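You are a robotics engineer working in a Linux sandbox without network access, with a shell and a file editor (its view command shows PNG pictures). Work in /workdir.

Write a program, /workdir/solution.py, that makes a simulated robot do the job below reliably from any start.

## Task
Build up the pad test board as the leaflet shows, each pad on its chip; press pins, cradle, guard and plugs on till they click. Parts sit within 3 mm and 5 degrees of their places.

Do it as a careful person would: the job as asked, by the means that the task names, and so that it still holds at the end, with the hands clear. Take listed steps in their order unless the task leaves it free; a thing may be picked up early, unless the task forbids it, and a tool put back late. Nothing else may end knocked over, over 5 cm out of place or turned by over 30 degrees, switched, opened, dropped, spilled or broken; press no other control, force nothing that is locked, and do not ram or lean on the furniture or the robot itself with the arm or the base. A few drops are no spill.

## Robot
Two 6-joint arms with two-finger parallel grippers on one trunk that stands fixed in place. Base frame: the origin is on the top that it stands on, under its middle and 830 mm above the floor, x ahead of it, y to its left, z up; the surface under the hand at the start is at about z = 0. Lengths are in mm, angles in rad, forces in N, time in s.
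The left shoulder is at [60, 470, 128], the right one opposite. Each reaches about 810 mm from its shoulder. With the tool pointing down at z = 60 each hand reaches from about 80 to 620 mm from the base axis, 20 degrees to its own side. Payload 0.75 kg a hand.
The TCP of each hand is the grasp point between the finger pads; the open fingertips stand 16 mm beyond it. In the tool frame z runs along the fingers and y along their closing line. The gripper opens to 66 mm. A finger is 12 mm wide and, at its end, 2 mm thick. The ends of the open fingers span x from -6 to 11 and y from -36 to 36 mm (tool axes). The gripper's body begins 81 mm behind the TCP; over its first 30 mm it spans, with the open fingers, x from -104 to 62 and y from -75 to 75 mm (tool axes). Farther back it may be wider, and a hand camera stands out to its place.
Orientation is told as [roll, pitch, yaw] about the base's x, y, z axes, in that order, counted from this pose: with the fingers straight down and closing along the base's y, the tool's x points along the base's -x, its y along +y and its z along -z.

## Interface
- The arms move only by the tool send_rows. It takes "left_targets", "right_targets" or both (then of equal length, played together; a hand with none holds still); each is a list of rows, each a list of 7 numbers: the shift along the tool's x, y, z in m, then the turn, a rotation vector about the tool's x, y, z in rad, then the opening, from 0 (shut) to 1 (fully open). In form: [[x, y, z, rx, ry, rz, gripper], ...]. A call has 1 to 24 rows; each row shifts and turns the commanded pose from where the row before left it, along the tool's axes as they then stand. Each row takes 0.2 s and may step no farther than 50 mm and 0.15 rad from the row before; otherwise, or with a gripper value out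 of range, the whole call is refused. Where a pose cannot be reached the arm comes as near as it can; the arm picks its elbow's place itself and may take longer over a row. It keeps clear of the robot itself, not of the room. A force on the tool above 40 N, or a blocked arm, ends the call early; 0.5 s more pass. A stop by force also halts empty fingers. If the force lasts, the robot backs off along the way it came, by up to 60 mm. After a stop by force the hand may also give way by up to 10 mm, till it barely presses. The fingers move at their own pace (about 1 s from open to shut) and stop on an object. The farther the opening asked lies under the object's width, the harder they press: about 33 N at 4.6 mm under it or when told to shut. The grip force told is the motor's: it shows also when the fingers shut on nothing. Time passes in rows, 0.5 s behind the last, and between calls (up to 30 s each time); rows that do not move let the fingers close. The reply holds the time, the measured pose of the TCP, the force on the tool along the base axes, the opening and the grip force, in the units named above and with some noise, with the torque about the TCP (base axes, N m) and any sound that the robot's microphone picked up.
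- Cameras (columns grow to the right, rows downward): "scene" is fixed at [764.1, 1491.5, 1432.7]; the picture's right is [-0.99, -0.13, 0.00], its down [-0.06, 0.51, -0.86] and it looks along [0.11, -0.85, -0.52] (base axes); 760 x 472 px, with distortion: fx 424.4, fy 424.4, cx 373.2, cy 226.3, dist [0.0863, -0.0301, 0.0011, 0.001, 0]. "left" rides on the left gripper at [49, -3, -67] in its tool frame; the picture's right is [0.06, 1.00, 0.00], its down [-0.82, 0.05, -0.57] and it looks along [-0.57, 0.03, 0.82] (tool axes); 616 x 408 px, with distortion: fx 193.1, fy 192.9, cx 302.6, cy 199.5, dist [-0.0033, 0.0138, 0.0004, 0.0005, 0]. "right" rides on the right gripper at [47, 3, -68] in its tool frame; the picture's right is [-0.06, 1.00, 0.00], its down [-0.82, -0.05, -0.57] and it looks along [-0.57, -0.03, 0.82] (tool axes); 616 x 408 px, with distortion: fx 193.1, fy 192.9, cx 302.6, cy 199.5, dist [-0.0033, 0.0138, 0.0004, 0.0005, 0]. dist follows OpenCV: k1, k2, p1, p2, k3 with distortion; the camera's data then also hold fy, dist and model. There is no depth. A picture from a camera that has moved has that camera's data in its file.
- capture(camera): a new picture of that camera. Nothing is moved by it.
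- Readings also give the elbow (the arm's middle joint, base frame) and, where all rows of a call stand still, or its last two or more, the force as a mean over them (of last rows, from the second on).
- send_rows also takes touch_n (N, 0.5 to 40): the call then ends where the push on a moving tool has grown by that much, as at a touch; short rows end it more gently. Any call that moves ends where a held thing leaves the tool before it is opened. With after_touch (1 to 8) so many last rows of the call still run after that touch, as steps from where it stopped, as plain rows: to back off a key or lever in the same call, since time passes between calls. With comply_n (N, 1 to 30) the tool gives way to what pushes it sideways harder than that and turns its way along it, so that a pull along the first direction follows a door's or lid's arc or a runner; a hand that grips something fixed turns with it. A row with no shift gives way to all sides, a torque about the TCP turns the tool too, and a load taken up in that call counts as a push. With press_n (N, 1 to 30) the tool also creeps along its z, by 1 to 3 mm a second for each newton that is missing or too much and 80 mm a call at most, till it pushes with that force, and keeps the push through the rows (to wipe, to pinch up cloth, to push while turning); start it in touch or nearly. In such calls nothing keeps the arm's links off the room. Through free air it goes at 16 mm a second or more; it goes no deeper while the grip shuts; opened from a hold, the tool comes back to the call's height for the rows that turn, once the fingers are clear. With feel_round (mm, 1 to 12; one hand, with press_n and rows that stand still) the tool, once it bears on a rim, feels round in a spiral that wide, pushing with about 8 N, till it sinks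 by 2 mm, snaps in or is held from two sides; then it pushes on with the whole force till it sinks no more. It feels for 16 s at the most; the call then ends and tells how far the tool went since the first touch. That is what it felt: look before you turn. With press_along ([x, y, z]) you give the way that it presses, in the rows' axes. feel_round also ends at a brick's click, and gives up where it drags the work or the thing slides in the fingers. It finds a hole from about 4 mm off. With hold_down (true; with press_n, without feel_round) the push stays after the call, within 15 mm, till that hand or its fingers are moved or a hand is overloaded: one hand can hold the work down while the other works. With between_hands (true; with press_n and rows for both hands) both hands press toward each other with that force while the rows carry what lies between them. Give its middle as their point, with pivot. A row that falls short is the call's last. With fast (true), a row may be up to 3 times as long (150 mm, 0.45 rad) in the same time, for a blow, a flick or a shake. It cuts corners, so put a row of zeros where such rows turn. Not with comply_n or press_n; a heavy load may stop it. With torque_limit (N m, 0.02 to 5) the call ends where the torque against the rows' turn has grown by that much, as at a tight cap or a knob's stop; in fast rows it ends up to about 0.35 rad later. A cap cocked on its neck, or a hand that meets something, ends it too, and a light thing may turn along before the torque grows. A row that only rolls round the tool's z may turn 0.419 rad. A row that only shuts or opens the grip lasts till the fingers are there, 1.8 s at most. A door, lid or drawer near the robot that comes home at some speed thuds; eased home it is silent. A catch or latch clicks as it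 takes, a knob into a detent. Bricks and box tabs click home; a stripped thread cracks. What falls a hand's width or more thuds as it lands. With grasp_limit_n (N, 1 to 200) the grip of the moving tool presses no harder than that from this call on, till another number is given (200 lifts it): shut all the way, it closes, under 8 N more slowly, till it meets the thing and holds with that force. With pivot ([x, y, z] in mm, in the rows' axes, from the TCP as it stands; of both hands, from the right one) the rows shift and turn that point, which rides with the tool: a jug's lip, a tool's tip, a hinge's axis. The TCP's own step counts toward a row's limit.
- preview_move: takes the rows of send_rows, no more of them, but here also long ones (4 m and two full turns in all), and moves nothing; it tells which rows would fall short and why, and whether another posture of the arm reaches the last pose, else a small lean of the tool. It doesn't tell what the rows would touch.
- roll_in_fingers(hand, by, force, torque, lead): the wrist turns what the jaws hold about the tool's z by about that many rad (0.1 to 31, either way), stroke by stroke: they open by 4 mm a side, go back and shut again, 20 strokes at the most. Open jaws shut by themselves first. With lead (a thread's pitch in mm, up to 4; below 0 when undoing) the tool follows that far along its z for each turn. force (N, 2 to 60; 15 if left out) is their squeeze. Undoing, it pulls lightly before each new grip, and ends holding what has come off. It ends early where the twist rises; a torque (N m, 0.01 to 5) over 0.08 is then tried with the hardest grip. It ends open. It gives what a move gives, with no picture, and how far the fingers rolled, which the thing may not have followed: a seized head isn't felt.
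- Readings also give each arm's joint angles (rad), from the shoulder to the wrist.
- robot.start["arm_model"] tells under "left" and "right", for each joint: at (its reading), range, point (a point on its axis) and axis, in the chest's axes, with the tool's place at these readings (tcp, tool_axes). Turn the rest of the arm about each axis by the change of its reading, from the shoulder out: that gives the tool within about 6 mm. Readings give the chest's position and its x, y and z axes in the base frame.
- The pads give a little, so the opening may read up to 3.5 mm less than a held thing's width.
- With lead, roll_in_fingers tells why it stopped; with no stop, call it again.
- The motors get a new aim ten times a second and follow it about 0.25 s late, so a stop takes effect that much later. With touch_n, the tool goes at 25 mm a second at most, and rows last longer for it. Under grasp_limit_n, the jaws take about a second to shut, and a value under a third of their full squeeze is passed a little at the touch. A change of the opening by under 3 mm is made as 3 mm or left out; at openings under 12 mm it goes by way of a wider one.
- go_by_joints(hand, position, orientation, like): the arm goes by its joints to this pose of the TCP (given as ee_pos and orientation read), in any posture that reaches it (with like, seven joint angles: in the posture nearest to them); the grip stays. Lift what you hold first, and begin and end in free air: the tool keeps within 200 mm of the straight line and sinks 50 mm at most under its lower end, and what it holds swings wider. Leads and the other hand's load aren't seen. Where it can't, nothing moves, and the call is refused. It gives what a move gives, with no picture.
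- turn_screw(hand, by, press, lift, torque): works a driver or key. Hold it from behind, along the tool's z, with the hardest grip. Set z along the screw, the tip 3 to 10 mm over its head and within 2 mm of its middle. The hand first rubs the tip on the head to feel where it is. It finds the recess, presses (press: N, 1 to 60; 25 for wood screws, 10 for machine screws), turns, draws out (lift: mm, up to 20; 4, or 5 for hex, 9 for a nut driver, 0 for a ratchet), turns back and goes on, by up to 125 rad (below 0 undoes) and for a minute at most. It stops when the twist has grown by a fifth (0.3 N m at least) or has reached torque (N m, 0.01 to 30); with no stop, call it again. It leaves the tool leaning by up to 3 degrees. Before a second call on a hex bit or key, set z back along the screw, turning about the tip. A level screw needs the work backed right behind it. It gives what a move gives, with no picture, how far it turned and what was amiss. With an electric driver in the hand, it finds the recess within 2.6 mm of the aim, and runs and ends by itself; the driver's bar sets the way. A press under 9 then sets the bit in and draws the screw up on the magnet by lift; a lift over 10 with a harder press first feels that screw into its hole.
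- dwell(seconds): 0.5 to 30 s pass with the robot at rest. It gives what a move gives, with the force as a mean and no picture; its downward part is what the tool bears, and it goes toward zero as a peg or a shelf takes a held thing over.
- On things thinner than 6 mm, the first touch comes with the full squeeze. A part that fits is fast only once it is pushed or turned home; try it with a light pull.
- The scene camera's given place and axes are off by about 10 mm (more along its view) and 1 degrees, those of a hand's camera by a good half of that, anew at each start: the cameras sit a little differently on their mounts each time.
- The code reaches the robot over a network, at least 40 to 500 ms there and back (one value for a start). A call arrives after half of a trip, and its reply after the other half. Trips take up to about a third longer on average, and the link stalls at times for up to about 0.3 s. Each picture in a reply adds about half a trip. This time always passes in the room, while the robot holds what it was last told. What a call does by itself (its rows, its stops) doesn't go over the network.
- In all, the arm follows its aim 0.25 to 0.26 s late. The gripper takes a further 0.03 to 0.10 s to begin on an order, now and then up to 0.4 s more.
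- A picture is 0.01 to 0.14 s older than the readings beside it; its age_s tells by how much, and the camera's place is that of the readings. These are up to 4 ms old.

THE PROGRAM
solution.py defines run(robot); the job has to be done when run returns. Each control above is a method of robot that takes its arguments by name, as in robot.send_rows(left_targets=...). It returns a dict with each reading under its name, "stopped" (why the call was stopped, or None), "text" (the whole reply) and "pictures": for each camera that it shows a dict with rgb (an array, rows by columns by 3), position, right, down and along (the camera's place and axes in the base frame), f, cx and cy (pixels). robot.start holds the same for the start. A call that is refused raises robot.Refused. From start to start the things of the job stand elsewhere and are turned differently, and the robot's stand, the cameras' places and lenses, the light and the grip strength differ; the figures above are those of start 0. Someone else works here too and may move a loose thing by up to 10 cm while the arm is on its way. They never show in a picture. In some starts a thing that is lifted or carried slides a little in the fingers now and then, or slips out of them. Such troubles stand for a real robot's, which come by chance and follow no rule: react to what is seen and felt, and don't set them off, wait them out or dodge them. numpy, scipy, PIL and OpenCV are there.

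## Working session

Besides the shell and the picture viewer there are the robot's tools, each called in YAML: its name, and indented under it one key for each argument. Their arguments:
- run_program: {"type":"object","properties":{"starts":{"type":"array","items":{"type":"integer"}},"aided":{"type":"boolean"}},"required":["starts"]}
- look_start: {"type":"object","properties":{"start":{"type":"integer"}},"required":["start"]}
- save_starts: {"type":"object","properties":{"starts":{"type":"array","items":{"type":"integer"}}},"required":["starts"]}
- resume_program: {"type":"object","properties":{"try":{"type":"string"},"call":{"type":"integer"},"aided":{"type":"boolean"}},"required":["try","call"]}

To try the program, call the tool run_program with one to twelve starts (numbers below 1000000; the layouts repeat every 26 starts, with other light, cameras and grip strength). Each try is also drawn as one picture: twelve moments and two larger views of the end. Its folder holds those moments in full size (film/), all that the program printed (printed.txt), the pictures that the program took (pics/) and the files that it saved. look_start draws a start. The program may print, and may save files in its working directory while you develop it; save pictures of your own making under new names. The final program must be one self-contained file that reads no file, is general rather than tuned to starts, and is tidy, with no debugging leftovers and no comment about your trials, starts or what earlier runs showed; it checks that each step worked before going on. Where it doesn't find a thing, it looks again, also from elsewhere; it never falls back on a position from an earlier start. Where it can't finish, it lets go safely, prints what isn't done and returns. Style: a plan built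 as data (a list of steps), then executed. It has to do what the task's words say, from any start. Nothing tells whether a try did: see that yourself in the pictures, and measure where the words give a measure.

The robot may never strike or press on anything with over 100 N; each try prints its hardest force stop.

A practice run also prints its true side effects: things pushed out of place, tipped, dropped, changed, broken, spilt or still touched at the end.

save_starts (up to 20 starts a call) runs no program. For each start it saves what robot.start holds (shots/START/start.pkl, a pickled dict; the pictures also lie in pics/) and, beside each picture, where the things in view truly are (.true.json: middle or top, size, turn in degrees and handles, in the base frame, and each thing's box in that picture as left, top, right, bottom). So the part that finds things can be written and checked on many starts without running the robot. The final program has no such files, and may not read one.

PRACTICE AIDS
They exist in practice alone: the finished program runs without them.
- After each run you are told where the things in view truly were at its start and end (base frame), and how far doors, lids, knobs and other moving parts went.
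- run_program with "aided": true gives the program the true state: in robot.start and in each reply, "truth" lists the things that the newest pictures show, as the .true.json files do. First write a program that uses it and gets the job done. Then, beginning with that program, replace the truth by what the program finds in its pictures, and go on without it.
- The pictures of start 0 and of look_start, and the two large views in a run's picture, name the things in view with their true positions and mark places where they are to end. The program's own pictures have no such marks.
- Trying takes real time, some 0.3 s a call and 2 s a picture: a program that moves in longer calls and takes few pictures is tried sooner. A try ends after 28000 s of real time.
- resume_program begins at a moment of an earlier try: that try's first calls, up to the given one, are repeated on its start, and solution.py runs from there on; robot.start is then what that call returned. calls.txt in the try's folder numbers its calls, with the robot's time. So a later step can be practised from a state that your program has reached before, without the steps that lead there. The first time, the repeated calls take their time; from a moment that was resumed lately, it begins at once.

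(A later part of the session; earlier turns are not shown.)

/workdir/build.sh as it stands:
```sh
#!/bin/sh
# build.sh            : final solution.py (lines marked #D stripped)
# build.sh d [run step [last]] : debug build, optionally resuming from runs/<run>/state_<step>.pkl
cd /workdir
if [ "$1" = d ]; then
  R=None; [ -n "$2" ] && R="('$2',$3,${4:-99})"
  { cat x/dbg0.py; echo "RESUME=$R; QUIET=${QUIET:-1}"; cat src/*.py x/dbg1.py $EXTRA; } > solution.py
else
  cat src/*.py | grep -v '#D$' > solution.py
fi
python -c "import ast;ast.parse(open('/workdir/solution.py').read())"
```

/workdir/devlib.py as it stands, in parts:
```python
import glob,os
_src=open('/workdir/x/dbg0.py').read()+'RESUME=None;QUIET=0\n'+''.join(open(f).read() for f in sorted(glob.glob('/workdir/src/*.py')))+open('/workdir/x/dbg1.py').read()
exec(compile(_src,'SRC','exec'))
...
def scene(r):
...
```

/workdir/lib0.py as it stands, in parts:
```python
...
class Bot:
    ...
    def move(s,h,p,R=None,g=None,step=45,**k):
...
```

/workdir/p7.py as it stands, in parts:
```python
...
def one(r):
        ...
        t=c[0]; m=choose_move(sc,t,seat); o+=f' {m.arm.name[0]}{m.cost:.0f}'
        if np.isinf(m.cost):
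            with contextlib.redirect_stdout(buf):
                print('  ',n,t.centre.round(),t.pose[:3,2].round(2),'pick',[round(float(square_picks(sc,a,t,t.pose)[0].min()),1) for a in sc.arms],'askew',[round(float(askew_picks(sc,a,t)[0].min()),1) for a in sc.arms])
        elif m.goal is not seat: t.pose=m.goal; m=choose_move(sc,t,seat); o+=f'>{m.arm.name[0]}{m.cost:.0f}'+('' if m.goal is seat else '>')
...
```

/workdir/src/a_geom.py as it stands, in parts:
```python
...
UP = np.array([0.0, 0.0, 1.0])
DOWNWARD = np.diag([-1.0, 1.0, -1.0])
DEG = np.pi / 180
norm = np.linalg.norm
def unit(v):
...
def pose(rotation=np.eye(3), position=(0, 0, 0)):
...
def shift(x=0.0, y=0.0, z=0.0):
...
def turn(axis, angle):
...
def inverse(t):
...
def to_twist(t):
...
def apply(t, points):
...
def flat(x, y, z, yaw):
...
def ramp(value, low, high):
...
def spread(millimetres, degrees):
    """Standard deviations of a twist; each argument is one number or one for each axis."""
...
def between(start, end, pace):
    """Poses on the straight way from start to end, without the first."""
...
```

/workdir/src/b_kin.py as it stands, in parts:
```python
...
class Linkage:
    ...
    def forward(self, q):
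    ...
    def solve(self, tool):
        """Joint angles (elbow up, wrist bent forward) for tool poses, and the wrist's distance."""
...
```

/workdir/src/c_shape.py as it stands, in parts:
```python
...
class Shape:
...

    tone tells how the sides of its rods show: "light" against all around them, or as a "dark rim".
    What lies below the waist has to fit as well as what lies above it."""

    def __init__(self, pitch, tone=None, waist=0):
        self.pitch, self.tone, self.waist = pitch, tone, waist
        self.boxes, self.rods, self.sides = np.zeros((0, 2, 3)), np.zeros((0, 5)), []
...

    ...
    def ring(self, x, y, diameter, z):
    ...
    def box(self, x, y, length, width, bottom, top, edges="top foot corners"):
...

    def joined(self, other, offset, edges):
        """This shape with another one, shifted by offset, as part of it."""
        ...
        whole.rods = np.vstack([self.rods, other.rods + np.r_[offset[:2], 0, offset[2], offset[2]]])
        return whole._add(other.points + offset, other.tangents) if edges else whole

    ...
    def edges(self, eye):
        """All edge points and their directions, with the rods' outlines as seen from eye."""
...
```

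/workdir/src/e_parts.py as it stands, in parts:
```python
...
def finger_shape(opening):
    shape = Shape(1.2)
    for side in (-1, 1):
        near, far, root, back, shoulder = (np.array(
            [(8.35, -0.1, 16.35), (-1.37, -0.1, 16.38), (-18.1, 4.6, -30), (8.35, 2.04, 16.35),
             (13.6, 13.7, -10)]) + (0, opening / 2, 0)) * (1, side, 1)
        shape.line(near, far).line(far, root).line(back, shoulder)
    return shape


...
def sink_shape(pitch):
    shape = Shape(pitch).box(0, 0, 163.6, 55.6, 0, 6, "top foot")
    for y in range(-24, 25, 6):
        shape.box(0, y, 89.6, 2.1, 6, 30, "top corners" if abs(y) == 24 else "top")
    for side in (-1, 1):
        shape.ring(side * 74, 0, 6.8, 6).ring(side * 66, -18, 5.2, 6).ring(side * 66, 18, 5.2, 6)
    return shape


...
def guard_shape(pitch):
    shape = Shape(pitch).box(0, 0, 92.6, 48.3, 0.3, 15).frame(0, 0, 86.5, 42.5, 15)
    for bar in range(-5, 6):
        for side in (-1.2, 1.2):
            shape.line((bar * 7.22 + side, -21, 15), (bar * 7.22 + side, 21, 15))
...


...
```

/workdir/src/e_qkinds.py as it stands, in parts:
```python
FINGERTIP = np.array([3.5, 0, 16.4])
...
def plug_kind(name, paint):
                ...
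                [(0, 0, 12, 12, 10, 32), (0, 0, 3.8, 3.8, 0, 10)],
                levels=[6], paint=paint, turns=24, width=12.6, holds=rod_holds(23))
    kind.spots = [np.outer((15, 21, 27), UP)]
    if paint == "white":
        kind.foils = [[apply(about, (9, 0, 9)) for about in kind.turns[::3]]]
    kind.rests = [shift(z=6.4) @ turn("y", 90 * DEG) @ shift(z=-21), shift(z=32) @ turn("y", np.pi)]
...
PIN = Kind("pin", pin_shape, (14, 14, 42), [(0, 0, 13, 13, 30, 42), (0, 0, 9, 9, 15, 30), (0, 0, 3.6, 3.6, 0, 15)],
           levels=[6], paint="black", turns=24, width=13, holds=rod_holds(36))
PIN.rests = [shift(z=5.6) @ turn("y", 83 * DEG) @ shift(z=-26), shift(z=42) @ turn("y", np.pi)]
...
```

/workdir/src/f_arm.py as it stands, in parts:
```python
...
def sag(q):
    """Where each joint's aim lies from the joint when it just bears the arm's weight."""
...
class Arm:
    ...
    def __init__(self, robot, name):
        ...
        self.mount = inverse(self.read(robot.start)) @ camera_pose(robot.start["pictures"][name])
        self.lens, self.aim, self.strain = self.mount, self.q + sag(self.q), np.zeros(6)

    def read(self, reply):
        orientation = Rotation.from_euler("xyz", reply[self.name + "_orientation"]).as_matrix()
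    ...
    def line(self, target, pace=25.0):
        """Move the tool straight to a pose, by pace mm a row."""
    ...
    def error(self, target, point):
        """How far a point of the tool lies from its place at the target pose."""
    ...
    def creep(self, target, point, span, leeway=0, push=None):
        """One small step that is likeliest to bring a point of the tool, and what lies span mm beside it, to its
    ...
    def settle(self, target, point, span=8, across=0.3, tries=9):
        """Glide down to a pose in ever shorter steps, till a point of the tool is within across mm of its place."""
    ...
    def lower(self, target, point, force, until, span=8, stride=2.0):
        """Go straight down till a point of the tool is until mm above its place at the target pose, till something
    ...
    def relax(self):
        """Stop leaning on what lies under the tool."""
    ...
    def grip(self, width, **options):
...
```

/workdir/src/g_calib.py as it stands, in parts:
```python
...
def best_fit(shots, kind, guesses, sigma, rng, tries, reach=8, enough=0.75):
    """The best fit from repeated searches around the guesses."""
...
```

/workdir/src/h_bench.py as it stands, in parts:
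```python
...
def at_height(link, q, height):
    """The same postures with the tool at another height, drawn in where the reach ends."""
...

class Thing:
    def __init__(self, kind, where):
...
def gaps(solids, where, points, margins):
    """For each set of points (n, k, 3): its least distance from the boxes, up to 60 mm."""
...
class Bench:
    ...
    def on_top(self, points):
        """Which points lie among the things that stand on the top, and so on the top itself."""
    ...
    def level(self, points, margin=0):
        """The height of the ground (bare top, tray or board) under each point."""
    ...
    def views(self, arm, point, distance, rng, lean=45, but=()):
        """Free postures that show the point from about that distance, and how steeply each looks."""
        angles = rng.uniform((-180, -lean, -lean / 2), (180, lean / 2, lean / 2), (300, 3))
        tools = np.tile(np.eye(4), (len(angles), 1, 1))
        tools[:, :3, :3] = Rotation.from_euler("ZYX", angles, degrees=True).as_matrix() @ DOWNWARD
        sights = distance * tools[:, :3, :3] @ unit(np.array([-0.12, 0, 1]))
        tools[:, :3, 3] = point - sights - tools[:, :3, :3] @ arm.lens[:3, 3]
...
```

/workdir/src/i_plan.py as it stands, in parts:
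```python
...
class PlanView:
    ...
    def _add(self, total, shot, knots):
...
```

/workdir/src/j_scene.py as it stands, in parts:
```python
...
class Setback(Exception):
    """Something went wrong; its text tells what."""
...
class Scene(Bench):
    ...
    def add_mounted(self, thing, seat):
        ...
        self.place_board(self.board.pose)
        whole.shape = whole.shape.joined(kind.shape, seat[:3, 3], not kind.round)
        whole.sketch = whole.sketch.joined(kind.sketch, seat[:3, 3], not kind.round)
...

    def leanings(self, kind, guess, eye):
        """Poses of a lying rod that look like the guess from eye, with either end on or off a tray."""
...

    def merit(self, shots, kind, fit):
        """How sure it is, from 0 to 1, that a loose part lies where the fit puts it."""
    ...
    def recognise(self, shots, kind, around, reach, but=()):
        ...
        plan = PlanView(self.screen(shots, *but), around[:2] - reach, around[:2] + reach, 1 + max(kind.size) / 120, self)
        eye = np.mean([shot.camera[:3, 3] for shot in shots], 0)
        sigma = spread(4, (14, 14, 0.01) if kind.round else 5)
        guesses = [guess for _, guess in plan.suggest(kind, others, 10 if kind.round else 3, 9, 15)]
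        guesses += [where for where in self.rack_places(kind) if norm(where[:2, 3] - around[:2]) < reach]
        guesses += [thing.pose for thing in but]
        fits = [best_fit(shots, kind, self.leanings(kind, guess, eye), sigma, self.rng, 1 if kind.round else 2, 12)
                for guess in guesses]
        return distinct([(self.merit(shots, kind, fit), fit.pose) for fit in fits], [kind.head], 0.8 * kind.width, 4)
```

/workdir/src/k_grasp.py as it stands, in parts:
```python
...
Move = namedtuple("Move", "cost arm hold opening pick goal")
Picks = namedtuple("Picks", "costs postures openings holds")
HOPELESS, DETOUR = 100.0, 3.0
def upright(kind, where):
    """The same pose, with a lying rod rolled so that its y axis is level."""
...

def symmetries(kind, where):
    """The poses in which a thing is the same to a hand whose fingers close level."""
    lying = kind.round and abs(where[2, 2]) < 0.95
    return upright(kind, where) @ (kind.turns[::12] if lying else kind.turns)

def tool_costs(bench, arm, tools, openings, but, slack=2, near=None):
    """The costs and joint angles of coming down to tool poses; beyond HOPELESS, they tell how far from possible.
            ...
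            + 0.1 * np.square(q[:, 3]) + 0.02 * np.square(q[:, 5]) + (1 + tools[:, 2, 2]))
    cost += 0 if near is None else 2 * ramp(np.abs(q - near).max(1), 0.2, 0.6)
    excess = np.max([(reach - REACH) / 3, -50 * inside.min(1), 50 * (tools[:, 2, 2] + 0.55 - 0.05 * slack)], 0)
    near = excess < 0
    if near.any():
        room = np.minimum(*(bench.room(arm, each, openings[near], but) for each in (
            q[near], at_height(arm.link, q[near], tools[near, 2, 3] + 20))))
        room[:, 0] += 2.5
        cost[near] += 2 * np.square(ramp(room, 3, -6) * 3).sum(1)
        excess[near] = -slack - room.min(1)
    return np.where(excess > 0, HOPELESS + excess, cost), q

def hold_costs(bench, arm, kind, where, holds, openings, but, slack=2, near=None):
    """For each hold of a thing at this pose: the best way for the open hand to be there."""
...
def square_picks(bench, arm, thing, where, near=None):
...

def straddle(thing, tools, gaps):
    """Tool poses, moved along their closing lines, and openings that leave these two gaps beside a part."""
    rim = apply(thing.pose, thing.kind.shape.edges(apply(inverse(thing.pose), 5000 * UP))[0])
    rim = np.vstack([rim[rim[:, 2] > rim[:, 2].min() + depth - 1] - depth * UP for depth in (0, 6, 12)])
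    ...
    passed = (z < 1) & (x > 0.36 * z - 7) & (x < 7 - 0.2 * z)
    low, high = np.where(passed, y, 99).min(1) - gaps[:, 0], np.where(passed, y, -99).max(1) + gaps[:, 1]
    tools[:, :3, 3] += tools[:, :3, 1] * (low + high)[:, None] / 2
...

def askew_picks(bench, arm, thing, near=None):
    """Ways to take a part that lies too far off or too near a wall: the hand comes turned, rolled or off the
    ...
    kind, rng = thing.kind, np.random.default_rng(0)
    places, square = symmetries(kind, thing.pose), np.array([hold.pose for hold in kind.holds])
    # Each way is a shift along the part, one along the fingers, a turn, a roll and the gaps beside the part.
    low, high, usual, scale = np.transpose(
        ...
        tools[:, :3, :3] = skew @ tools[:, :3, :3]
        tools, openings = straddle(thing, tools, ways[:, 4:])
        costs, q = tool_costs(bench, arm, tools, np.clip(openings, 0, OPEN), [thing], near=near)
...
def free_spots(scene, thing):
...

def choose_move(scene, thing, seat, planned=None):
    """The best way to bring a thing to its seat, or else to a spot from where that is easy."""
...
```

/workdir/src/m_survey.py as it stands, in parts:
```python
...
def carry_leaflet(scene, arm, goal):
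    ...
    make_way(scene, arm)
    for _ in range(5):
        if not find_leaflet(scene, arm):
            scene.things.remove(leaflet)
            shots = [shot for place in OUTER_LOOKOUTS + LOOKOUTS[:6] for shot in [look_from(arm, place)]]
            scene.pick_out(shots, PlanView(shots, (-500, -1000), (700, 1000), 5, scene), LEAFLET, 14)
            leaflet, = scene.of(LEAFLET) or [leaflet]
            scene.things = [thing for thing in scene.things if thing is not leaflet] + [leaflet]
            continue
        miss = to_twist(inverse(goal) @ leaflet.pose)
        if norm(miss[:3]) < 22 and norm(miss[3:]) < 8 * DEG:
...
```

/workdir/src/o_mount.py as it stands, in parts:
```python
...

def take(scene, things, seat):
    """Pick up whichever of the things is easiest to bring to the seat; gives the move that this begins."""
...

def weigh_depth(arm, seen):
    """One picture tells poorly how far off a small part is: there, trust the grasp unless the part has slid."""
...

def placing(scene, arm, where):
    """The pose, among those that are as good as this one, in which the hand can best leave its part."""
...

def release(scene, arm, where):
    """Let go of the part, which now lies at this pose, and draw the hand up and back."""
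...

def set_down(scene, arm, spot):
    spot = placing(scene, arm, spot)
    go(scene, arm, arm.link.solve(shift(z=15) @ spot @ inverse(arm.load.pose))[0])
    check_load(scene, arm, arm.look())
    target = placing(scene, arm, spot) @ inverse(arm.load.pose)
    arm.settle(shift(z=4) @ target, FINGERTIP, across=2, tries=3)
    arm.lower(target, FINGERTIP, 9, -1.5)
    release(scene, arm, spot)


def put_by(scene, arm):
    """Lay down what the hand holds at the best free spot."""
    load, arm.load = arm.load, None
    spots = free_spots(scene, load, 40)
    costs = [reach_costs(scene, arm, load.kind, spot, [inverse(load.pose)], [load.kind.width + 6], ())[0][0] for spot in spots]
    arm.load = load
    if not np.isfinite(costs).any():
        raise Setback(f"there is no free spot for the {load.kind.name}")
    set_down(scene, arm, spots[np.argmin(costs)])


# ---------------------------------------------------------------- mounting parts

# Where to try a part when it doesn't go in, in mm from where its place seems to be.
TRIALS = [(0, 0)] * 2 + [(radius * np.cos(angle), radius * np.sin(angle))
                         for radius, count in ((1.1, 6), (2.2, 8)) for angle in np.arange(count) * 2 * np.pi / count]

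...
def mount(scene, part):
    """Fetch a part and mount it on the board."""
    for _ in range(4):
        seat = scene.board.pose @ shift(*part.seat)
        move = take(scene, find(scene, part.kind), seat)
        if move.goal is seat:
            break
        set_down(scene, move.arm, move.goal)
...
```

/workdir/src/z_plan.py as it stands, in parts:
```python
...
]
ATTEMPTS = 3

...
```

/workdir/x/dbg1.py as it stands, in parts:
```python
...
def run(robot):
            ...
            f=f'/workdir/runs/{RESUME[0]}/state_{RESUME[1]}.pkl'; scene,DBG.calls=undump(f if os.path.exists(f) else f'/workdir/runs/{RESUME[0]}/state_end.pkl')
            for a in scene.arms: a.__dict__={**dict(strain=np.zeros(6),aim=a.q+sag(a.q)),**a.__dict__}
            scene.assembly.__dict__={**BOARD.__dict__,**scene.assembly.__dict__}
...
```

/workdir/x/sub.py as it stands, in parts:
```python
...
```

```bash
cd /workdir && python - <<'E'
exec(open('x/sub.py').read())
sub('e_qkinds','turns=24, width=12.6','turns=72, width=12.6')
sub('e_qkinds','turns=24, width=13','turns=72, width=13')
sub('e_qkinds','kind.turns[::3]','kind.turns[::9]')
sub('k_grasp','kind.turns[::12]','kind.turns[::36]')
sub('k_grasp','''Picks = namedtuple''','''Push = namedtuple("Push", "cost arm pick way goal")
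Picks = namedtuple''')
sub('k_grasp','''    cost += 0 if near is None else 2 * ramp(np.abs(q - near).max(1), 0.2, 0.6)
''','''    cost += 0 if near is None else 2 * ramp(np.abs(q - near).max(1), 0.2, 0.6)
    cost += sum(2 * ramp(np.abs(q - failure).max(1), 0.25, 0.1) for failure in arm.failures)
''')
sub('k_grasp','''    near = excess < 0
    if near.any():
        room = np.minimum(*(bench.room(arm, each, openings[near], but) for each in (
            q[near], at_height(arm.link, q[near], tools[near, 2, 3] + 20))))
        room[:, 0] += 2.5
        cost[near] += 2 * np.square(ramp(room, 3, -6) * 3).sum(1)
        excess[near] = -slack - room.min(1)
''','''    reached = excess < 0
    if reached.any():
        room = np.minimum(*(bench.room(arm, each, np.broadcast_to(openings, len(q))[reached], but) for each in (
            q[reached], at_height(arm.link, q[reached], tools[reached, 2, 3] + 20))))
        room[:, 0] += 2.5
        cost[reached] += 18 * np.square(ramp(room, 3, -6)).sum(1)
        excess[reached] = -slack - room.min(1)
''')
sub('k_grasp','def straddle(thing, tools, gaps):','def straddle(kind, where, tools, margins):')
sub('k_grasp','leave these two gaps','leave these two margins')
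sub('k_grasp','rim = apply(thing.pose, thing.kind.shape.edges(apply(inverse(thing.pose), 5000 * UP))[0])','rim = apply(where, kind.shape.edges(apply(inverse(where), 5000 * UP))[0])')
sub('k_grasp','- gaps[:, 0], np.where(passed, y, -99).max(1) + gaps[:, 1]','- margins[:, 0], np.where(passed, y, -99).max(1) + margins[:, 1]')
sub('k_grasp','def askew_picks(bench, arm, thing, near=None):','def askew_picks(bench, arm, thing, where, near=None):')
sub('k_grasp','symmetries(kind, thing.pose)','symmetries(kind, where)')
sub('k_grasp','straddle(thing, tools, ways','straddle(kind, where, tools, ways')
sub('k_grasp','and the gaps beside the part','and the margins beside the part')
s=open('src/k_grasp.py').read()
s=s[:s.index('def choose_move')]+'''def pushed(thing, point, way):
    """Where a thing comes to lie when a point of it is pushed along a level way."""
    where, gyration = thing.pose, norm(thing.kind.size) / 3.8
    for share in np.arange(10) / 10:
        centre = apply(where, thing.kind.middle)
        lever = np.cross(UP, point + share * way - centre) / gyration
        slide = np.linalg.solve(np.eye(3) + np.outer(lever, lever), way / 10)
        where = shift(*centre + slide) @ turn("z", lever @ slide / gyration) @ shift(*-centre) @ where
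    return where


def pushing_posture(scene, arm, thing, point, way, near):
    """The cost and joint angles of the best way to set shut fingers before a point that is to be pushed."""
    angles = scene.rng.uniform((-180, -55, -25), (180, 55, 25), (500, 3))
    tools = np.tile(np.eye(4), (len(angles), 1, 1))
    tools[:, :3, :3] = Rotation.from_euler("ZYX", angles, degrees=True).as_matrix() @ DOWNWARD
    tools[:, :3, 3] = point - 12 * unit(way) + np.abs(tools[:, 2, :2]) @ (5, 2) * UP[:, None].T[[0] * len(tools)].T.T[:, :1] * 0
    return None


'''
s=s[:s.index('def pushing_posture')]+'''def pushing_posture(scene, arm, thing, point, way, near):
    """The cost and joint angles of the best way to set shut fingers before a point that is to be pushed."""
    tools = random_attitudes(scene.rng, 500, (-55, 55), 25)
    tools = tools[tools[:, :3, 2] @ unit(way) > -0.3]
    tools[:, :3, 3] = point - 12 * unit(way) - tools[:, :3, :3] @ FINGERTIP
    tools[:, 2, 3] += np.abs(tools[:, 2, :2]) @ (5, 2)
    costs, q = tool_costs(scene, arm, tools, 0, (), 0, near)
    for share in (0.5, 1):
        further = tool_costs(scene, arm, shift(*share * (way + 9 * unit(way))) @ tools, 0, [thing], 0)[0]
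        costs = np.maximum(costs, further)
    return costs.min(), q[costs.argmin()]


def choose_push(scene, thing, arms, near):
    """The push with shut fingers that leaves a part easiest to grasp."""
    def clearance(where):
        points = apply(where, thing.kind.skin)
        return np.array([(points[:, 2] - scene.level(points)).min()] + [
            gaps(other.kind.solids, other.pose, points[None], 0 * points[:, 0])[0]
            for other in scene.things if other is not thing])

    best, skin = Push(np.inf, arms[0], None, None, None), apply(thing.pose, thing.kind.skin)
    sideways = upright(thing.kind, thing.pose)[:2, 1]
    for quarter, place, length in itertools.product(range(4), (0.08, 0.5, 0.92), (25, 45, 70)):
        frame = flat(0, 0, 0, np.arctan2(sideways[1], sideways[0]) + quarter * np.pi / 2)
        x, y, z = apply(inverse(frame), skin).T
        across = y.min() + place * np.ptp(y)
        point, way = apply(frame, (x[np.abs(y - across) < 7].min(), across, 0)), length * frame[:3, 0]
        point[2] = scene.level(point + np.outer(np.linspace(-0.6, 1, 9), way)).max() + 2.5
        goal = pushed(thing, point, way)
        if (z[np.abs(y - across) < 7].max() < point[2] + 4 or goal[:2, 1] @ thing.pose[:2, 1] < 0.5
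                or (clearance(goal) < np.minimum(clearance(thing.pose), 2) - 2).any()):
            continue
        centre = apply(goal, thing.kind.middle)
        venture = 0.1 * norm(centre - thing.centre) * (not scene.on_top(centre))
        for arm in arms:
            cost, q = pushing_posture(scene, arm, thing, point, way, near)
            cost += venture + DETOUR
            if cost < min(best.cost, HOPELESS):
                cost += min(askew_picks(scene, each, thing, goal).costs.min() for each in scene.arms) + DETOUR
                best = min(best, Push(cost, arm, q, way + 9 * unit(way), goal), key=lambda push: push.cost)
    return best


def choose_move(scene, thing, seat, planned=None, limit=np.inf):
    """The best way to bring a thing to its seat, or else to a spot from where that is easy.

    Ways that cost more than limit are of no interest."""
    arms, near = ([planned.arm], planned.pick) if planned else (scene.arms, None)
    picks = {arm: square_picks(scene, arm, thing, thing.pose, near) for arm in arms}
    final = np.array([hold.final for hold in thing.kind.holds])
    seats = {arm: place_costs(scene, arm, thing, seat, picks[arms[0]].holds, final) for arm in scene.arms}
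    best = min((cheapest(arm, picks[arm], seats[arm], seat) for arm in arms), key=lambda move: move.cost)
    if min(best.cost, limit) > 2 * DETOUR and min(picks[arm].costs.min() for arm in arms) > DETOUR:
        for arm in arms:
            picks[arm] = Picks(*map(np.concatenate, zip(picks[arm], askew_picks(scene, arm, thing, thing.pose, near))))
    easiest = min(picks[arm].costs.min() for arm in arms)
    spots = [planned.goal] if isinstance(planned, Move) and planned.goal is not seat else []
    for count, spot in enumerate(spots + free_spots(scene, thing) if easiest + 2 * DETOUR < best.cost else []):
        if min(best.cost, limit) < easiest + DETOUR + 0.7 + count / 30:
            break
        onward = min((square_picks(scene, arm, thing, spot).costs + seats[arm]).min() for arm in scene.arms)
        for arm in arms if onward / 2 + DETOUR + easiest < best.cost else []:
            places = place_costs(scene, arm, thing, spot, picks[arm].holds, np.isfinite(picks[arm].costs))
            best = min(best, cheapest(arm, picks[arm], places + onward / 2 + DETOUR, spot), key=lambda move: move.cost)
    if min(best.cost, limit) > 4 * DETOUR and easiest > 2 * DETOUR:
        return min(best, choose_push(scene, thing, arms, near), key=lambda move: move.cost)
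    return best
'''
open('src/k_grasp.py','w').write(s)
sub('h_bench','''class Thing:''','''def random_attitudes(rng, count, pitches, roll):
    """Tool poses at the origin that point down, turned anyhow and leaning within these bounds (degrees)."""
    angles = rng.uniform((-180, pitches[0], -roll), (180, pitches[1], roll), (count, 3))
    tools = np.tile(np.eye(4), (count, 1, 1))
    tools[:, :3, :3] = Rotation.from_euler("ZYX", angles, degrees=True).as_matrix() @ DOWNWARD
    return tools


class Thing:''')
sub('h_bench','''        angles = rng.uniform((-180, -lean, -lean / 2), (180, lean / 2, lean / 2), (300, 3))
        tools = np.tile(np.eye(4), (len(angles), 1, 1))
        tools[:, :3, :3] = Rotation.from_euler("ZYX", angles, degrees=True).as_matrix() @ DOWNWARD
''','''        tools = random_attitudes(rng, 300, (-lean, lean / 2), lean / 2)
''')
sub('f_arm','self.q + sag(self.q), np.zeros(6)\n','self.q + sag(self.q), np.zeros(6)\n        self.failures = []\n')
sub('/workdir/p7.py',"askew_picks(sc,a,t)","askew_picks(sc,a,t,t.pose)")
sub('/workdir/p7.py',"        if np.isinf(m.cost):\n","        if isinstance(m,Push) and np.isfinite(m.cost): o+=f'P{(apply(m.goal,t.kind.middle)-t.centre)[:2].round()}'; t.pose=m.goal; m=choose_move(sc,t,seat); o+=f'{m.arm.name[0]}{m.cost:.0f}'\n        if np.isinf(m.cost):\n")
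E
time python p7.py 4 5 8 11 17 21 42 12 2>&1 | cut -c1-220
```

```text
5   r0 r0 r1 r0 l5>l1 r4>r1 r1 r4 l1 l1 l1 l14P[16.  5.]l8>r0 l4>r1 l4>r1 l4>r1 41s
4   l1 l1 l2 l1 r1 l1 r4>l1 r2 l10P[18.  8.]l4 l0 l1 l3 l4>l1 l9>l1 l8>l1 43s
8   r1 r1 r3 r1 r1 r2 r4>r1 r4>r1 r0 r0 r0 r2 r2 l6 l1 12s
12  r1 r0 r1 r0 r4>r1 r5>r1 r11>r1 none r2 l1 r0 r0 l3 l3 l1 17s
17  r0 r0 r0 r0 r12>r1 r1 r7>r1 r4>r1 l0 l1 l1 l3 l4>l1 l1 l3 43s
21  r0 r0 r1 r0 r6 r1 r1 l0 l2 l0 l1 l2 l4>r1 l5>r1 l6P[ 36. -60.]l4>r1 53s
11  r0 r0 r0 r1 r14>l1 r8>r1 r4>l1 l0 l8>l0 l0 l0 l12P[  8. -15.]l6>l0 l1 l3>l1 l1 124s
42  r0 r0 r0 r0 r1 r3 r3>r1 r0 l0 r0 r0 l0 l6P[56. 42.]l1 l4>l1 l2 98s
real	4m27.695s
user	8m2.230s
sys	0m15.603s
```

```bash
cd /workdir && python - <<'E'
exec(open('x/sub.py').read())
# plain edges for the assembly
sub('c_shape','''    What lies below the waist has to fit as well as what lies above it."""''','''    What lies below the waist has to fit as well as what lies above it. The first of its edge points, as many as
    landmarks tells, stay plain from any side."""''')
sub('c_shape','self.pitch, self.tone, self.waist = pitch, tone, waist','self.pitch, self.tone, self.waist, self.landmarks = pitch, tone, waist, 0 if waist else None')
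sub('c_shape','def joined(self, other, offset, edges):','def joined(self, other, offset):')
sub('c_shape','return whole._add(other.points + offset, other.tangents) if edges else whole','return whole._add(other.points[:other.landmarks] + offset, other.tangents[:other.landmarks])')
sub('j_scene','seat[:3, 3], not kind.round)','seat[:3, 3])',0)
sub('e_parts','''    for y in range(-24, 25, 6):
        shape.box(0, y, 89.6, 2.1, 6, 30, "top corners" if abs(y) == 24 else "top")
    for side in (-1, 1):
        shape.ring(side * 74, 0, 6.8, 6).ring(side * 66, -18, 5.2, 6).ring(side * 66, 18, 5.2, 6)
    return shape''','''    for side in (-1, 1):
        shape.ring(side * 74, 0, 6.8, 6).ring(side * 66, -18, 5.2, 6).ring(side * 66, 18, 5.2, 6)
        shape.box(0, side * 24, 89.6, 2.1, 6, 30, "top corners")
    shape.landmarks = len(shape.points)
    for y in range(-18, 19, 6):
        shape.box(0, y, 89.6, 2.1, 6, 30, "top")
    return shape''')
sub('e_parts','''.frame(0, 0, 86.5, 42.5, 15)
''','''.frame(0, 0, 86.5, 42.5, 15)
    shape.landmarks = len(shape.points)
''')
s=open('src/j_scene.py').read()
a=s.index('    def leanings'); b=s.index('    def merit')
s=s[:a]+'''    def fit_part(self, shots, kind, guess):
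        """The best fit near a guess; a lying rod is taken to lie flat unless it clearly leans on something."""
        if not kind.round or abs(guess[2, 2]) > 0.9:
            return best_fit(shots, kind, [guess], spread(4, (5, 5, 0.01 if kind.round else 5)), self.rng, 2, 12)
        eye, length = np.mean([shot.camera[:3, 3] for shot in shots], 0), kind.size[2] - 7
        ends = apply(guess, np.outer((0, length), UP))
        slope, poses = length * (guess[2, 2] - kind.rests[0][2, 2]), []
        for rise in ((slope, 0), (slope + 10, -3), (0, 0))[:2 + (abs(slope) > 3)]:
            tip, head = ends + (eye - ends) * (rise / (eye - ends)[:, 2])[:, None]
            axis = unit(head - tip)
            poses.append(upright(kind, pose(np.c_[axis, axis, axis], head - axis * length)))
        lying = best_fit(shots, kind, poses[:1], spread(4, (14, 1, 0.01)), self.rng, 1, 12)
        leaning = best_fit(shots, kind, poses[1:], spread(4, (14, 14, 0.01)), self.rng, 1, 12)
        return leaning if leaning.score > lying.score + 0.05 else lying

'''+s[b:]
open('src/j_scene.py','w').write(s)
sub('j_scene','''        eye = np.mean([shot.camera[:3, 3] for shot in shots], 0)
        sigma = spread(4, (14, 14, 0.01) if kind.round else 5)
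''','')
sub('j_scene','''        fits = [best_fit(shots, kind, self.leanings(kind, guess, eye), sigma, self.rng, 1 if kind.round else 2, 12)
                for guess in guesses]
''','''        fits = [self.fit_part(shots, kind, guess) for guess in guesses]
''')
s=open('src/o_mount.py').read()
a=s.index('def take('); b=s.index('def weigh_depth')
s=s[:a]+'''def prepare(scene, things, seat):
    """Go up to whichever of the things is easiest to bring to the seat; gives it and what to do with it."""
    for arm in scene.arms:
        park(scene, arm)
    options = []
    for thing in sorted(things, key=lambda each: min(square_picks(scene, arm, each, each.pose).costs.min() for arm in scene.arms)):
        options.append((thing, choose_move(scene, thing, seat, limit=min((move.cost for _, move in options), default=np.inf))))
    thing, move = min(options, key=lambda pair: pair[1].cost)
    for _ in range(3):
        note("move", thing.kind.name, type(move).__name__, move.arm.name, move.cost, move.goal is seat)  #D
        if np.isinf(move.cost):
            lose(scene, thing, "can't be grasped")
        approach(scene, thing, move)
        planned, move = move, choose_move(scene, thing, seat, move)
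        if move.cost < planned.cost + 2 * DETOUR and np.abs(move.pick - planned.pick).max() < 0.55:
            note("then", type(move).__name__, move.cost, move.goal is seat)  #D
            return thing, move
        if move.cost > planned.cost + 2 * DETOUR:
            move = choose_move(scene, thing, seat)
    raise Setback(f"the {thing.kind.name} doesn't show clearly")


def come_down(scene, thing, arm, q, opening):
    """Set the fingers down at a posture beside a part; gives the tool's pose there."""
    target = arm.link.forward(q)
    arm.grip(opening)
    arm.line(shift(z=min(thing.kind.size[2], 30) / 2 + 20) @ target, 10)
    arm.settle(target, FINGERTIP, across=0.8, tries=14)
    arm.relax()
    left = arm.error(target, FINGERTIP)[2]
    note("at", left, apply(inverse(target) @ arm.tool, FINGERTIP) - FINGERTIP, np.arccos(-target[2, 2]) / DEG, opening, arm.force)  #D
    if left > 4:
        give_up(scene, thing, arm, q, "can't be got at")
    return target


def give_up(scene, thing, arm, q, reason):
    arm.failures.append(q)
    arm.line(shift(z=40) @ arm.tool, 10)
    lose(scene, thing, reason)


def nudge(scene, thing, push):
    """Push a part along with shut fingers."""
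    arm = push.arm
    start = come_down(scene, thing, arm, push.pick, 0)
    for target in between(start, shift(*push.way) @ start, 6):
        if not arm.creep(target, FINGERTIP, 8, 0.6, 0) or norm(arm.error(target, FINGERTIP)) > 14:
            break
    note("nudged", arm.error(shift(*push.way) @ start, FINGERTIP), arm.force)  #D
    arm.line(shift(z=40, *-4 * unit(push.way[:2])) @ arm.tool, 8)
    thing.pose = push.goal


def take(scene, thing, move, seat):
    arm, kind = move.arm, thing.kind
    grasp = come_down(scene, thing, arm, move.pick, move.opening)
    arm.grip(0, grasp_limit_n=kind.squeeze)
    note("shut", arm.opening)  #D
    least, most = kind.width - 4, kind.width + 1.1
    if move.goal is not seat:
        least, most = 1.5 if kind.round else least, most + 2
    if not least < arm.opening < most:
        arm.grip(max(move.opening, arm.opening + 4))
        give_up(scene, thing, arm, move.pick, "isn't between the fingers")
    scene.things.remove(thing)
    arm.load = Thing(kind, shift(*(inverse(arm.tool) @ grasp)[:3, 3] * (1, 0, 1)) @ inverse(move.hold))
    arm.load.seat, arm.load.girth = arm.load.pose, arm.opening
    arm.line(shift(z=20) @ grasp, 5)
    check_load(scene, arm)


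def check_load(scene, arm, shot=None):
    """Make sure that the hand still has its part, and see how that lies in the fingers."""
    load = arm.load
    if arm.opening < max(load.girth - 4, 1) or "left the" in str(arm.reply["stopped"]):
        arm.load, scene.last_seen = None, apply(arm.tool, FINGERTIP)
        raise Setback(f"the {load.kind.name} slipped out of the fingers")
    if shot:
        shot.blockers = []
        sigma = spread((1.2, 0.3, 1.2), (0.7, 5 if load.kind.round else 3, 0.7))
        fit = best_fit([shot], load.kind, [shot.tool @ load.pose], sigma, scene.rng, 2, 8)
        if fit.score < 0.45:
            wider = best_fit([shot], load.kind, [shot.tool @ load.pose], 4 * sigma, scene.rng, 6, 24, 0.6)
            fit = wider if wider.score > fit.score + 0.12 else fit
        keep([shot], load.kind, fit.pose)  #D
        if fit.score > 0.3:
            load.pose = weigh_depth(arm, inverse(shot.tool) @ fit.pose)
        note("held", fit.score, fit.count, to_twist(inverse(shot.tool @ load.seat) @ fit.pose) / spread(1, 1), (inverse(load.seat) @ load.pose)[:3, 3])  #D


'''+s[b:]
a=s.index('def placing('); b=s.index('def release')
s=s[:a]+'''def leaving(scene, arm, where, slack):
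    """The best way for the hand to leave its part at a pose, or at one that is as good."""
    load, arm.load = arm.load, None
    best = hold_costs(scene, arm, load.kind, where, [inverse(load.pose)], [load.girth + 6], (), slack)
    arm.load = load
    return best.costs[0], arm.link.forward(best.postures[0]) @ load.pose


def placing(scene, arm, where):
    cost, where = leaving(scene, arm, where, 4)
    if np.isinf(cost):
        raise Setback(f"the {arm.load.kind.name} is held awkwardly")
    return where


'''+s[b:]
a=s.index('def set_down('); b=s.index('# ---------------------------------------------------------------- mounting')
s=s[:a]+'''def set_down(scene, arm, spot):
    """Lay down what the hand holds at a free spot."""
    spot = placing(scene, arm, spot)
    target = spot @ inverse(arm.load.pose)
    go(scene, arm, arm.link.solve(shift(z=15) @ target)[0])
    check_load(scene, arm)
    arm.settle(shift(z=4) @ target, FINGERTIP, across=2, tries=3)
    arm.lower(target, FINGERTIP, 9, -1)
    check_load(scene, arm)
    release(scene, arm, spot)


def put_by(scene, arm):
    """Lay down what the hand holds at the best free spot, if need be just as it hangs."""
    kind = arm.load.kind
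    hanging = pose(DOWNWARD) @ arm.load.pose
    hanging = shift(*-apply(hanging, kind.middle)[:2], -min(apply(hanging, kind.skin)[:, 2].min(), -FINGERTIP[2])) @ hanging
    for attitude in (kind.rests[0], hanging):
        spots = [spot @ inverse(kind.rests[0]) @ attitude for spot in free_spots(scene, arm.load)[:80]]
        costs = [leaving(scene, arm, spot, 2)[0] + norm(spot[:3, 3] - scene.board.centre) / 200 for spot in spots]
        if np.isfinite(costs).any():
            return set_down(scene, arm, spots[np.argmin(costs)])
    raise Setback(f"there is no free spot for the {kind.name}")


'''+s[b:]
open('src/o_mount.py','w').write(s)
sub('o_mount','''    for _ in range(4):
        seat = scene.board.pose @ shift(*part.seat)
        move = take(scene, find(scene, part.kind), seat)
        if move.goal is seat:
''','''    for _ in range(5):
        seat = scene.board.pose @ shift(*part.seat)
        thing, move = prepare(scene, find(scene, part.kind), seat)
        if isinstance(move, Push):
            nudge(scene, thing, move)
            continue
        take(scene, thing, move, seat)
        if move.goal is seat:
''')
sub('o_mount','shift(z=40, *-4 * unit(push.way[:2]))','shift(*-4 * unit(push.way[:2]), 40)')
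sub('z_plan','ATTEMPTS = 3','ATTEMPTS = 5')
sub('/workdir/x/dbg1.py',"aim=a.q+sag(a.q))","aim=a.q+sag(a.q),failures=[])")
E
grep -rhi "stopped" runs/*/printed.txt | sed 's/#[0-9]*//; s/\[.*//' | cut -c1-170 | sort | uniq -c | sort -rn | head; grep -rhoi ".\{60\}slip.\{60\}" runs/*/calls.txt runs/*/printed.txt | head -5; ./build.sh d
```

```text
     10 taken 
     10 chest axes: 
      5 find the parts: the left arm was stopped: None
      4    STOPPED left stopped in row 2 (left hand): the force on the tool changed by as much as was asked; the commanded pose now lies on the row's line, as far a 
      1 press30 t 430 open 12.6 F 
      1 find the parts: the right arm was stopped: None
      1 feel t530 o38.9 F 
      1 CUT right 
      1 CUT left 
      1 4 2 stopped
```

```bash
cd /workdir && python - <<'E'
exec(open('x/sub.py').read())
sub('o_mount',''' or "left the" in str(arm.reply["stopped"])''','')
E
./build.sh d
```

```text
(no output)
```

run_program:
  starts: [14,23,2,11]
  aided: true

```text
start 14: the program ran to its end; ended at 2023 s after 1443 calls; force stops 0; side effects: tb pin is still touched; picture: runs/043_start14/film.png
truly, at the start (base frame, mm): pad test board middle [248.0, 62.0, 22.0], turned -153.0 degrees; gap pad middle [221.0, 269.0, 18.0], turned -100.0 degrees; heat sink middle [294.0, 292.0, 23.0], turned -94.0 degrees; cooling fan middle [314.0, -130.0, 18.0], turned -159.0 degrees; cooling fan middle [226.0, -225.0, 18.0], turned 49.0 degrees; push pin middle [317.0, 409.0, 14.0], turned 171.0 degrees; push pin middle [393.0, 408.0, 14.0], turned -29.0 degrees; push pin middle [435.0, 263.0, 6.0], turned -177.0 degrees; fan cradle middle [222.0, -135.0, 20.0], turned -89.0 degrees; fan guard middle [219.0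, -324.0, 16.0], turned -13.0 degrees; sensor plug middle [323.0, -73.0, 14.0], turned 87.0 degrees; sensor plug middle [353.0, -289.0, 14.0], turned -127.0 degrees; sensor plug middle [315.0, -373.0, 7.0], turned -110.0 degrees; fan board middle [278.0, -199.0, 13.0], turned -89.0 degrees; heat sink board middle [297.0, 321.0, 13.0], turned -100.0 degrees; test board leaflet middle [587.0, 67.0, 133.0], turned -95.0 degrees
truly, at the end (base frame, mm): pad test board middle [248.0, 61.0, 22.0], turned -153.0 degrees; heat sink middle [253.0, 50.0, 47.0], turned -153.0 degrees; cooling fan middle [314.0, -130.0, 18.0], turned -159.0 degrees; cooling fan middle [226.0, -225.0, 18.0], turned 49.0 degrees; push pin middle [188.0, 152.0, 6.0], turned -90.0 degrees; push pin middle [264.0, 467.0, 149.0], turned -179.0 degrees; push pin middle [203.0, 4.0, 43.0], turned 125.0 degrees; push pin middle [304.0, 96.0, 44.0], turned 75.0 degrees; fan cradle middle [222.0, -135.0, 20.0], turned -89.0 degrees; fan guard middle [219.0, -324.0, 16.0], turned -13.0 degrees; sensor plug middle [323.0, -73.0, 14.0], turned 87.0 degrees; sensor plug middle [353.0, -289.0, 14.0], turned -127.0 degrees; sensor plug middle [315.0, -373.0, 7.0], turned -110.0 degrees; heat sink board middle [305.0, 338.0, 13.0], turned -102.0 degrees; table sign middle [520.0, -500.0, 55.0], turned -176.0 degrees; sixth island drawer middle [82.0, 640.0, -171.0], slid to 0.0 (shut 0.0, open 360.0)
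truly, parts that move: seventh island drawer slides from 0 (shut) to 360 (open) mm: 0 at the start, 0 to 0 on the way, 0 at the end; sixth island drawer slides from 0 (shut) to 360 (open) mm: 0 at the start, 0 to 0 on the way, 0 at the end
 away: the left arm was stopped: None
  #1443 TEXT left left hand out of reach, approached as far as the arm can: row 1 (row 1: joint 5 at its end (1 is at the shoulder); short
take the hands away: the left arm was stopped: None
  #1443 FAILED 8s
not done: press the third pin in; press the fourth pin in; press the cradle on; lay the first fan in; lay the second fan in; press the guard on; press the red plug in; press the white plug in; press the orange plug in; lay down what is held; take the hands away
..................................................................................................................................................................................................................................................................................................................................................................................................................................................................................................................................................................................................................................................................................................................................................................................................................................................................................................................................................................................................................................................................................................................................................................................................................................................................................................................................................................................................................................................................................................................................................................................................................................................................................................................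....................................................................................................................................................................................................................................................................................................................................................

start 23: the program ran to its end; ended at 1288 s after 599 calls; force stops 0; side effects: none; picture: runs/043_start23/film.png
truly, at the start (base frame, mm): pad test board middle [453.0, 85.0, 22.0], turned 45.0 degrees; gap pad middle [311.0, -148.0, 19.0], turned 39.0 degrees; gap pad middle [362.0, -107.0, 18.0], turned 39.0 degrees; gap pad middle [260.0, -189.0, 20.0], turned 39.0 degrees; heat sink middle [263.0, -88.0, 23.0], turned 39.0 degrees; cooling fan middle [523.0, 228.0, 18.0], turned 93.0 degrees; cooling fan middle [646.0, 433.0, 18.0], turned -126.0 degrees; push pin middle [157.0, -103.0, 14.0], turned 6.0 degrees; push pin middle [234.0, 49.0, 6.0], turned -29.0 degrees; push pin middle [296.0, 35.0, 14.0], turned -90.0 degrees; fan cradle middle [606.0, 210.0, 20.0], turned 43.0 degrees; fan guard middle [704.0, 300.0, 16.0], turned 43.0 degrees; sensor plug middle [602.0, 346.0, 14.0], turned -14.0 degrees; sensor plug middle [744.0, 210.0, 7.0], turned -109.0 degrees; sensor plug middle [486.0, 284.0, 14.0], turned -89.0 degrees; test board leaflet middle [185.0, 235.0, 133.0], turned 37.0 degrees
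truly, at the end (base frame, mm): pad test board middle [453.0, 85.0, 22.0], turned 45.0 degrees; gap pad middle [418.0, 68.0, 29.0], turned -45.0 degrees; gap pad middle [445.0, 95.0, 30.0], turned 45.0 degrees; gap pad middle [470.0, 120.0, 28.0], turned 135.0 degrees; heat sink middle [307.0, 256.0, 15.0], turned 100.0 degrees; cooling fan middle [523.0, 228.0, 18.0], turned 93.0 degrees; cooling fan middle [646.0, 433.0, 18.0], turned -126.0 degrees; push pin middle [157.0, -100.0, 14.0], turned 79.0 degrees; push pin middle [123.0, -164.0, 6.0], turned 173.0 degrees; push pin middle [293.0, 35.0, 14.0], turned -162.0 degrees; fan cradle middle [606.0, 210.0, 20.0], turned 43.0 degrees; fan guard middle [704.0, 300.0, 16.0], turned 43.0 degrees; sensor plug middle [660.0, 351.0, 15.0], turned -41.0 degrees; sensor plug middle [744.0, 210.0, 7.0], turned -109.0 degrees; test board leaflet middle [169.0, 705.0, 133.0], turned 160.0 degrees; fan board middle [617.0, 295.0, 13.0], turned 43.0 degrees
truly, parts that move: seventh island drawer slides from 0 (shut) to 360 (open) mm: 0 at the start, 0 to 0 on the way, 0 at the end; sixth island drawer slides from 0 (shut) to 360 (open) mm: 0 at the start, 0 to 0 on the way, 0 at the end
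ft left hand out of reach, approached as far as the arm can: row 3 (row 3: joint 4 at its end (1 is at the shoulder); short
take the hands away: the left arm was stopped: None
  #599 ok 3s
not done: set the heat sink on the pads; press the first pin in; press the second pin in; press the third pin in; press the fourth pin in; press the cradle on; lay the first fan in; lay the second fan in; press the guard on; press the red plug in; press the white plug in; press the orange plug in; put the leaflet back
...................................................................................................................................................................................................................................................................................................................................................................................................................................................................................................................................................................................................................................................................................................................................................................................................................................................................................................................................................................................................................................................................................................................................................................................................................................................................................................................................................................................................................................................................................................................................................................................................................................................................................................................................................................................................................................................................................................................................................................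...................................................................................................

start 2: the program ran to its end; ended at 2044 s after 1224 calls; force stops 2, the hardest at 51 N; side effects: none; picture: runs/043_start2/film.png
truly, at the start (base frame, mm): pad test board middle [240.0, 20.0, 22.0], turned -90.0 degrees; gap pad middle [200.0, 273.0, 19.0], turned -90.0 degrees; gap pad middle [199.0, 208.0, 18.0], turned -90.0 degrees; gap pad middle [200.0, 338.0, 20.0], turned -90.0 degrees; heat sink middle [277.0, 273.0, 23.0], turned -90.0 degrees; cooling fan middle [272.0, -194.0, 18.0], turned 172.0 degrees; cooling fan middle [328.0, -131.0, 18.0], turned -58.0 degrees; push pin middle [302.0, 125.0, 6.0], turned 89.0 degrees; push pin middle [363.0, 414.0, 6.0], turned -54.0 degrees; push pin middle [153.0, 184.0, 12.0], turned 164.0 degrees; fan cradle middle [178.0, -151.0, 20.0], turned 41.0 degrees; fan guard middle [265.0, -380.0, 15.0], turned 25.0 degrees; sensor plug middle [190.0, -327.0, 14.0], turned 28.0 degrees; sensor plug middle [259.0, -275.0, 14.0], turned 72.0 degrees; sensor plug middle [65.0, -228.0, 7.0], turned -154.0 degrees; test board leaflet middle [523.0, 110.0, 133.0], turned -90.0 degrees
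truly, at the end (base frame, mm): pad test board middle [240.0, 20.0, 22.0], turned -90.0 degrees; heat sink middle [252.0, 20.0, 47.0], turned -90.0 degrees; cooling fan middle [263.0, -264.0, 18.0], turned -176.0 degrees; cooling fan middle [328.0, -131.0, 18.0], turned -58.0 degrees; push pin middle [222.0, -282.0, 14.0], turned -101.0 degrees; push pin middle [234.0, 86.0, 44.0], turned 5.0 degrees; fan cradle middle [178.0, -151.0, 20.0], turned 41.0 degrees; fan guard middle [265.0, -380.0, 15.0], turned 25.0 degrees; sensor plug middle [190.0, -328.0, 15.0], turned 28.0 degrees; sensor plug middle [243.0, -352.0, 14.0], turned 78.0 degrees; sensor plug middle [65.0, -228.0, 7.0], turned -154.0 degrees; table sign middle [470.0, -550.0, 55.0], turned -176.0 degrees; fan board middle [260.0, -245.0, 13.0], turned -90.0 degrees; heat sink board middle [265.0, 273.0, 13.0], turned -90.0 degrees
truly, parts that move: seventh island drawer slides from 0 (shut) to 360 (open) mm: 0 at the start, 0 to 0 on the way, 0 at the end
: the right arm was stopped: None
  #1224 TEXT right right hand out of reach, approached as far as the arm can: row 3 (row 3: joint 4, 6 at its end (1 is at the shoulder); s
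take the hands away: the right arm was stopped: None
  #1224 FAILED 3s
not done: press the second pin in; press the third pin in; press the fourth pin in; press the cradle on; lay the first fan in; lay the second fan in; press the guard on; press the red plug in; press the white plug in; press the orange plug in; take the hands away
......................................................................................................................................................................................................................................................................................................................................................................................................................................................................................................................................................................................................................................................................................................................................................................................................................................................................................................................................................................................................................................................................................................................................................................................................................................................................................................................................................................................................................................................................................................................................................................................................................................................................................................................................................................................................................................................................................................................................................................................................................................................................

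start 11: the program ran to its end; ended at 1344 s after 715 calls; force stops 0; side effects: none; picture: runs/043_start11/film.png
truly, at the start (base frame, mm): pad test board middle [357.0, 33.0, 22.0], turned 140.0 degrees; gap pad middle [219.0, -230.0, 19.0], turned 12.0 degrees; gap pad middle [283.0, -216.0, 18.0], turned 12.0 degrees; gap pad middle [156.0, -243.0, 20.0], turned 12.0 degrees; heat sink middle [204.0, -154.0, 23.0], turned 12.0 degrees; cooling fan middle [443.0, 153.0, 18.0], turned -165.0 degrees; cooling fan middle [581.0, 339.0, 18.0], turned -69.0 degrees; push pin middle [248.0, -85.0, 14.0], turned 136.0 degrees; push pin middle [90.0, -227.0, 9.0], turned 137.0 degrees; push pin middle [212.0, -75.0, 32.0], turned 12.0 degrees; push pin middle [174.0, -108.0, 14.0], turned 141.0 degrees; fan cradle middle [579.0, 73.0, 19.0], turned -98.0 degrees; fan guard middle [721.0, 210.0, 12.0], turned 53.0 degrees; sensor plug middle [492.0, 131.0, 14.0], turned 93.0 degrees; sensor plug middle [389.0, 245.0, 6.0], turned 121.0 degrees; sensor plug middle [635.0, 268.0, 14.0], turned 16.0 degrees
truly, at the end (base frame, mm): pad test board middle [357.0, 33.0, 22.0], turned 140.0 degrees; gap pad middle [376.0, 1.0, 29.0], turned -129.0 degrees; gap pad middle [350.0, 23.0, 30.0], turned -38.0 degrees; gap pad middle [156.0, -243.0, 20.0], turned 12.0 degrees; heat sink middle [204.0, -154.0, 23.0], turned 12.0 degrees; cooling fan middle [443.0, 153.0, 18.0], turned -165.0 degrees; cooling fan middle [581.0, 339.0, 18.0], turned -69.0 degrees; push pin middle [248.0, -85.0, 14.0], turned 134.0 degrees; push pin middle [90.0, -227.0, 9.0], turned 137.0 degrees; push pin middle [212.0, -75.0, 32.0], turned 12.0 degrees; fan cradle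 middle [579.0, 73.0, 19.0], turned -98.0 degrees; fan guard middle [721.0, 210.0, 12.0], turned 53.0 degrees; sensor plug middle [492.0, 131.0, 14.0], turned 93.0 degrees; sensor plug middle [389.0, 245.0, 6.0], turned 121.0 degrees; sensor plug middle [635.0, 268.0, 14.0], turned 16.0 degrees; test board leaflet middle [192.0, 263.0, 133.0], turned 37.0 degrees
#700 set 2.80 [2.4 -1.9 -0.9] [-0.64 3.63 -1.84]
  #713 leaflet 0.67 669 [0.07 -0.25 -0.01 -0.03 0.01 0.17]
  #715 ok 54s
== [19] take the hands away call 715 t=1344
  #715 ok 0s
not done: lay the yellow pad on its chip; set the heat sink on the pads; press the first pin in; press the second pin in; press the third pin in; press the fourth pin in; press the cradle on; lay the first fan in; lay the second fan in; press the guard on; press the red plug in; press the white plug in; press the orange plug in
.....................................................................................................................................................................................................................................................................................................................................................................................................................................................................................................................................................................................................................................................................................................................................................................................................................................................................................................................................................................................................................................................................................................................................................................................................................................................................................................................................................................................................................................................................................................................................................................................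.................................................................................................................................................................................................................................................................................................................................................................................................................................................................................
```

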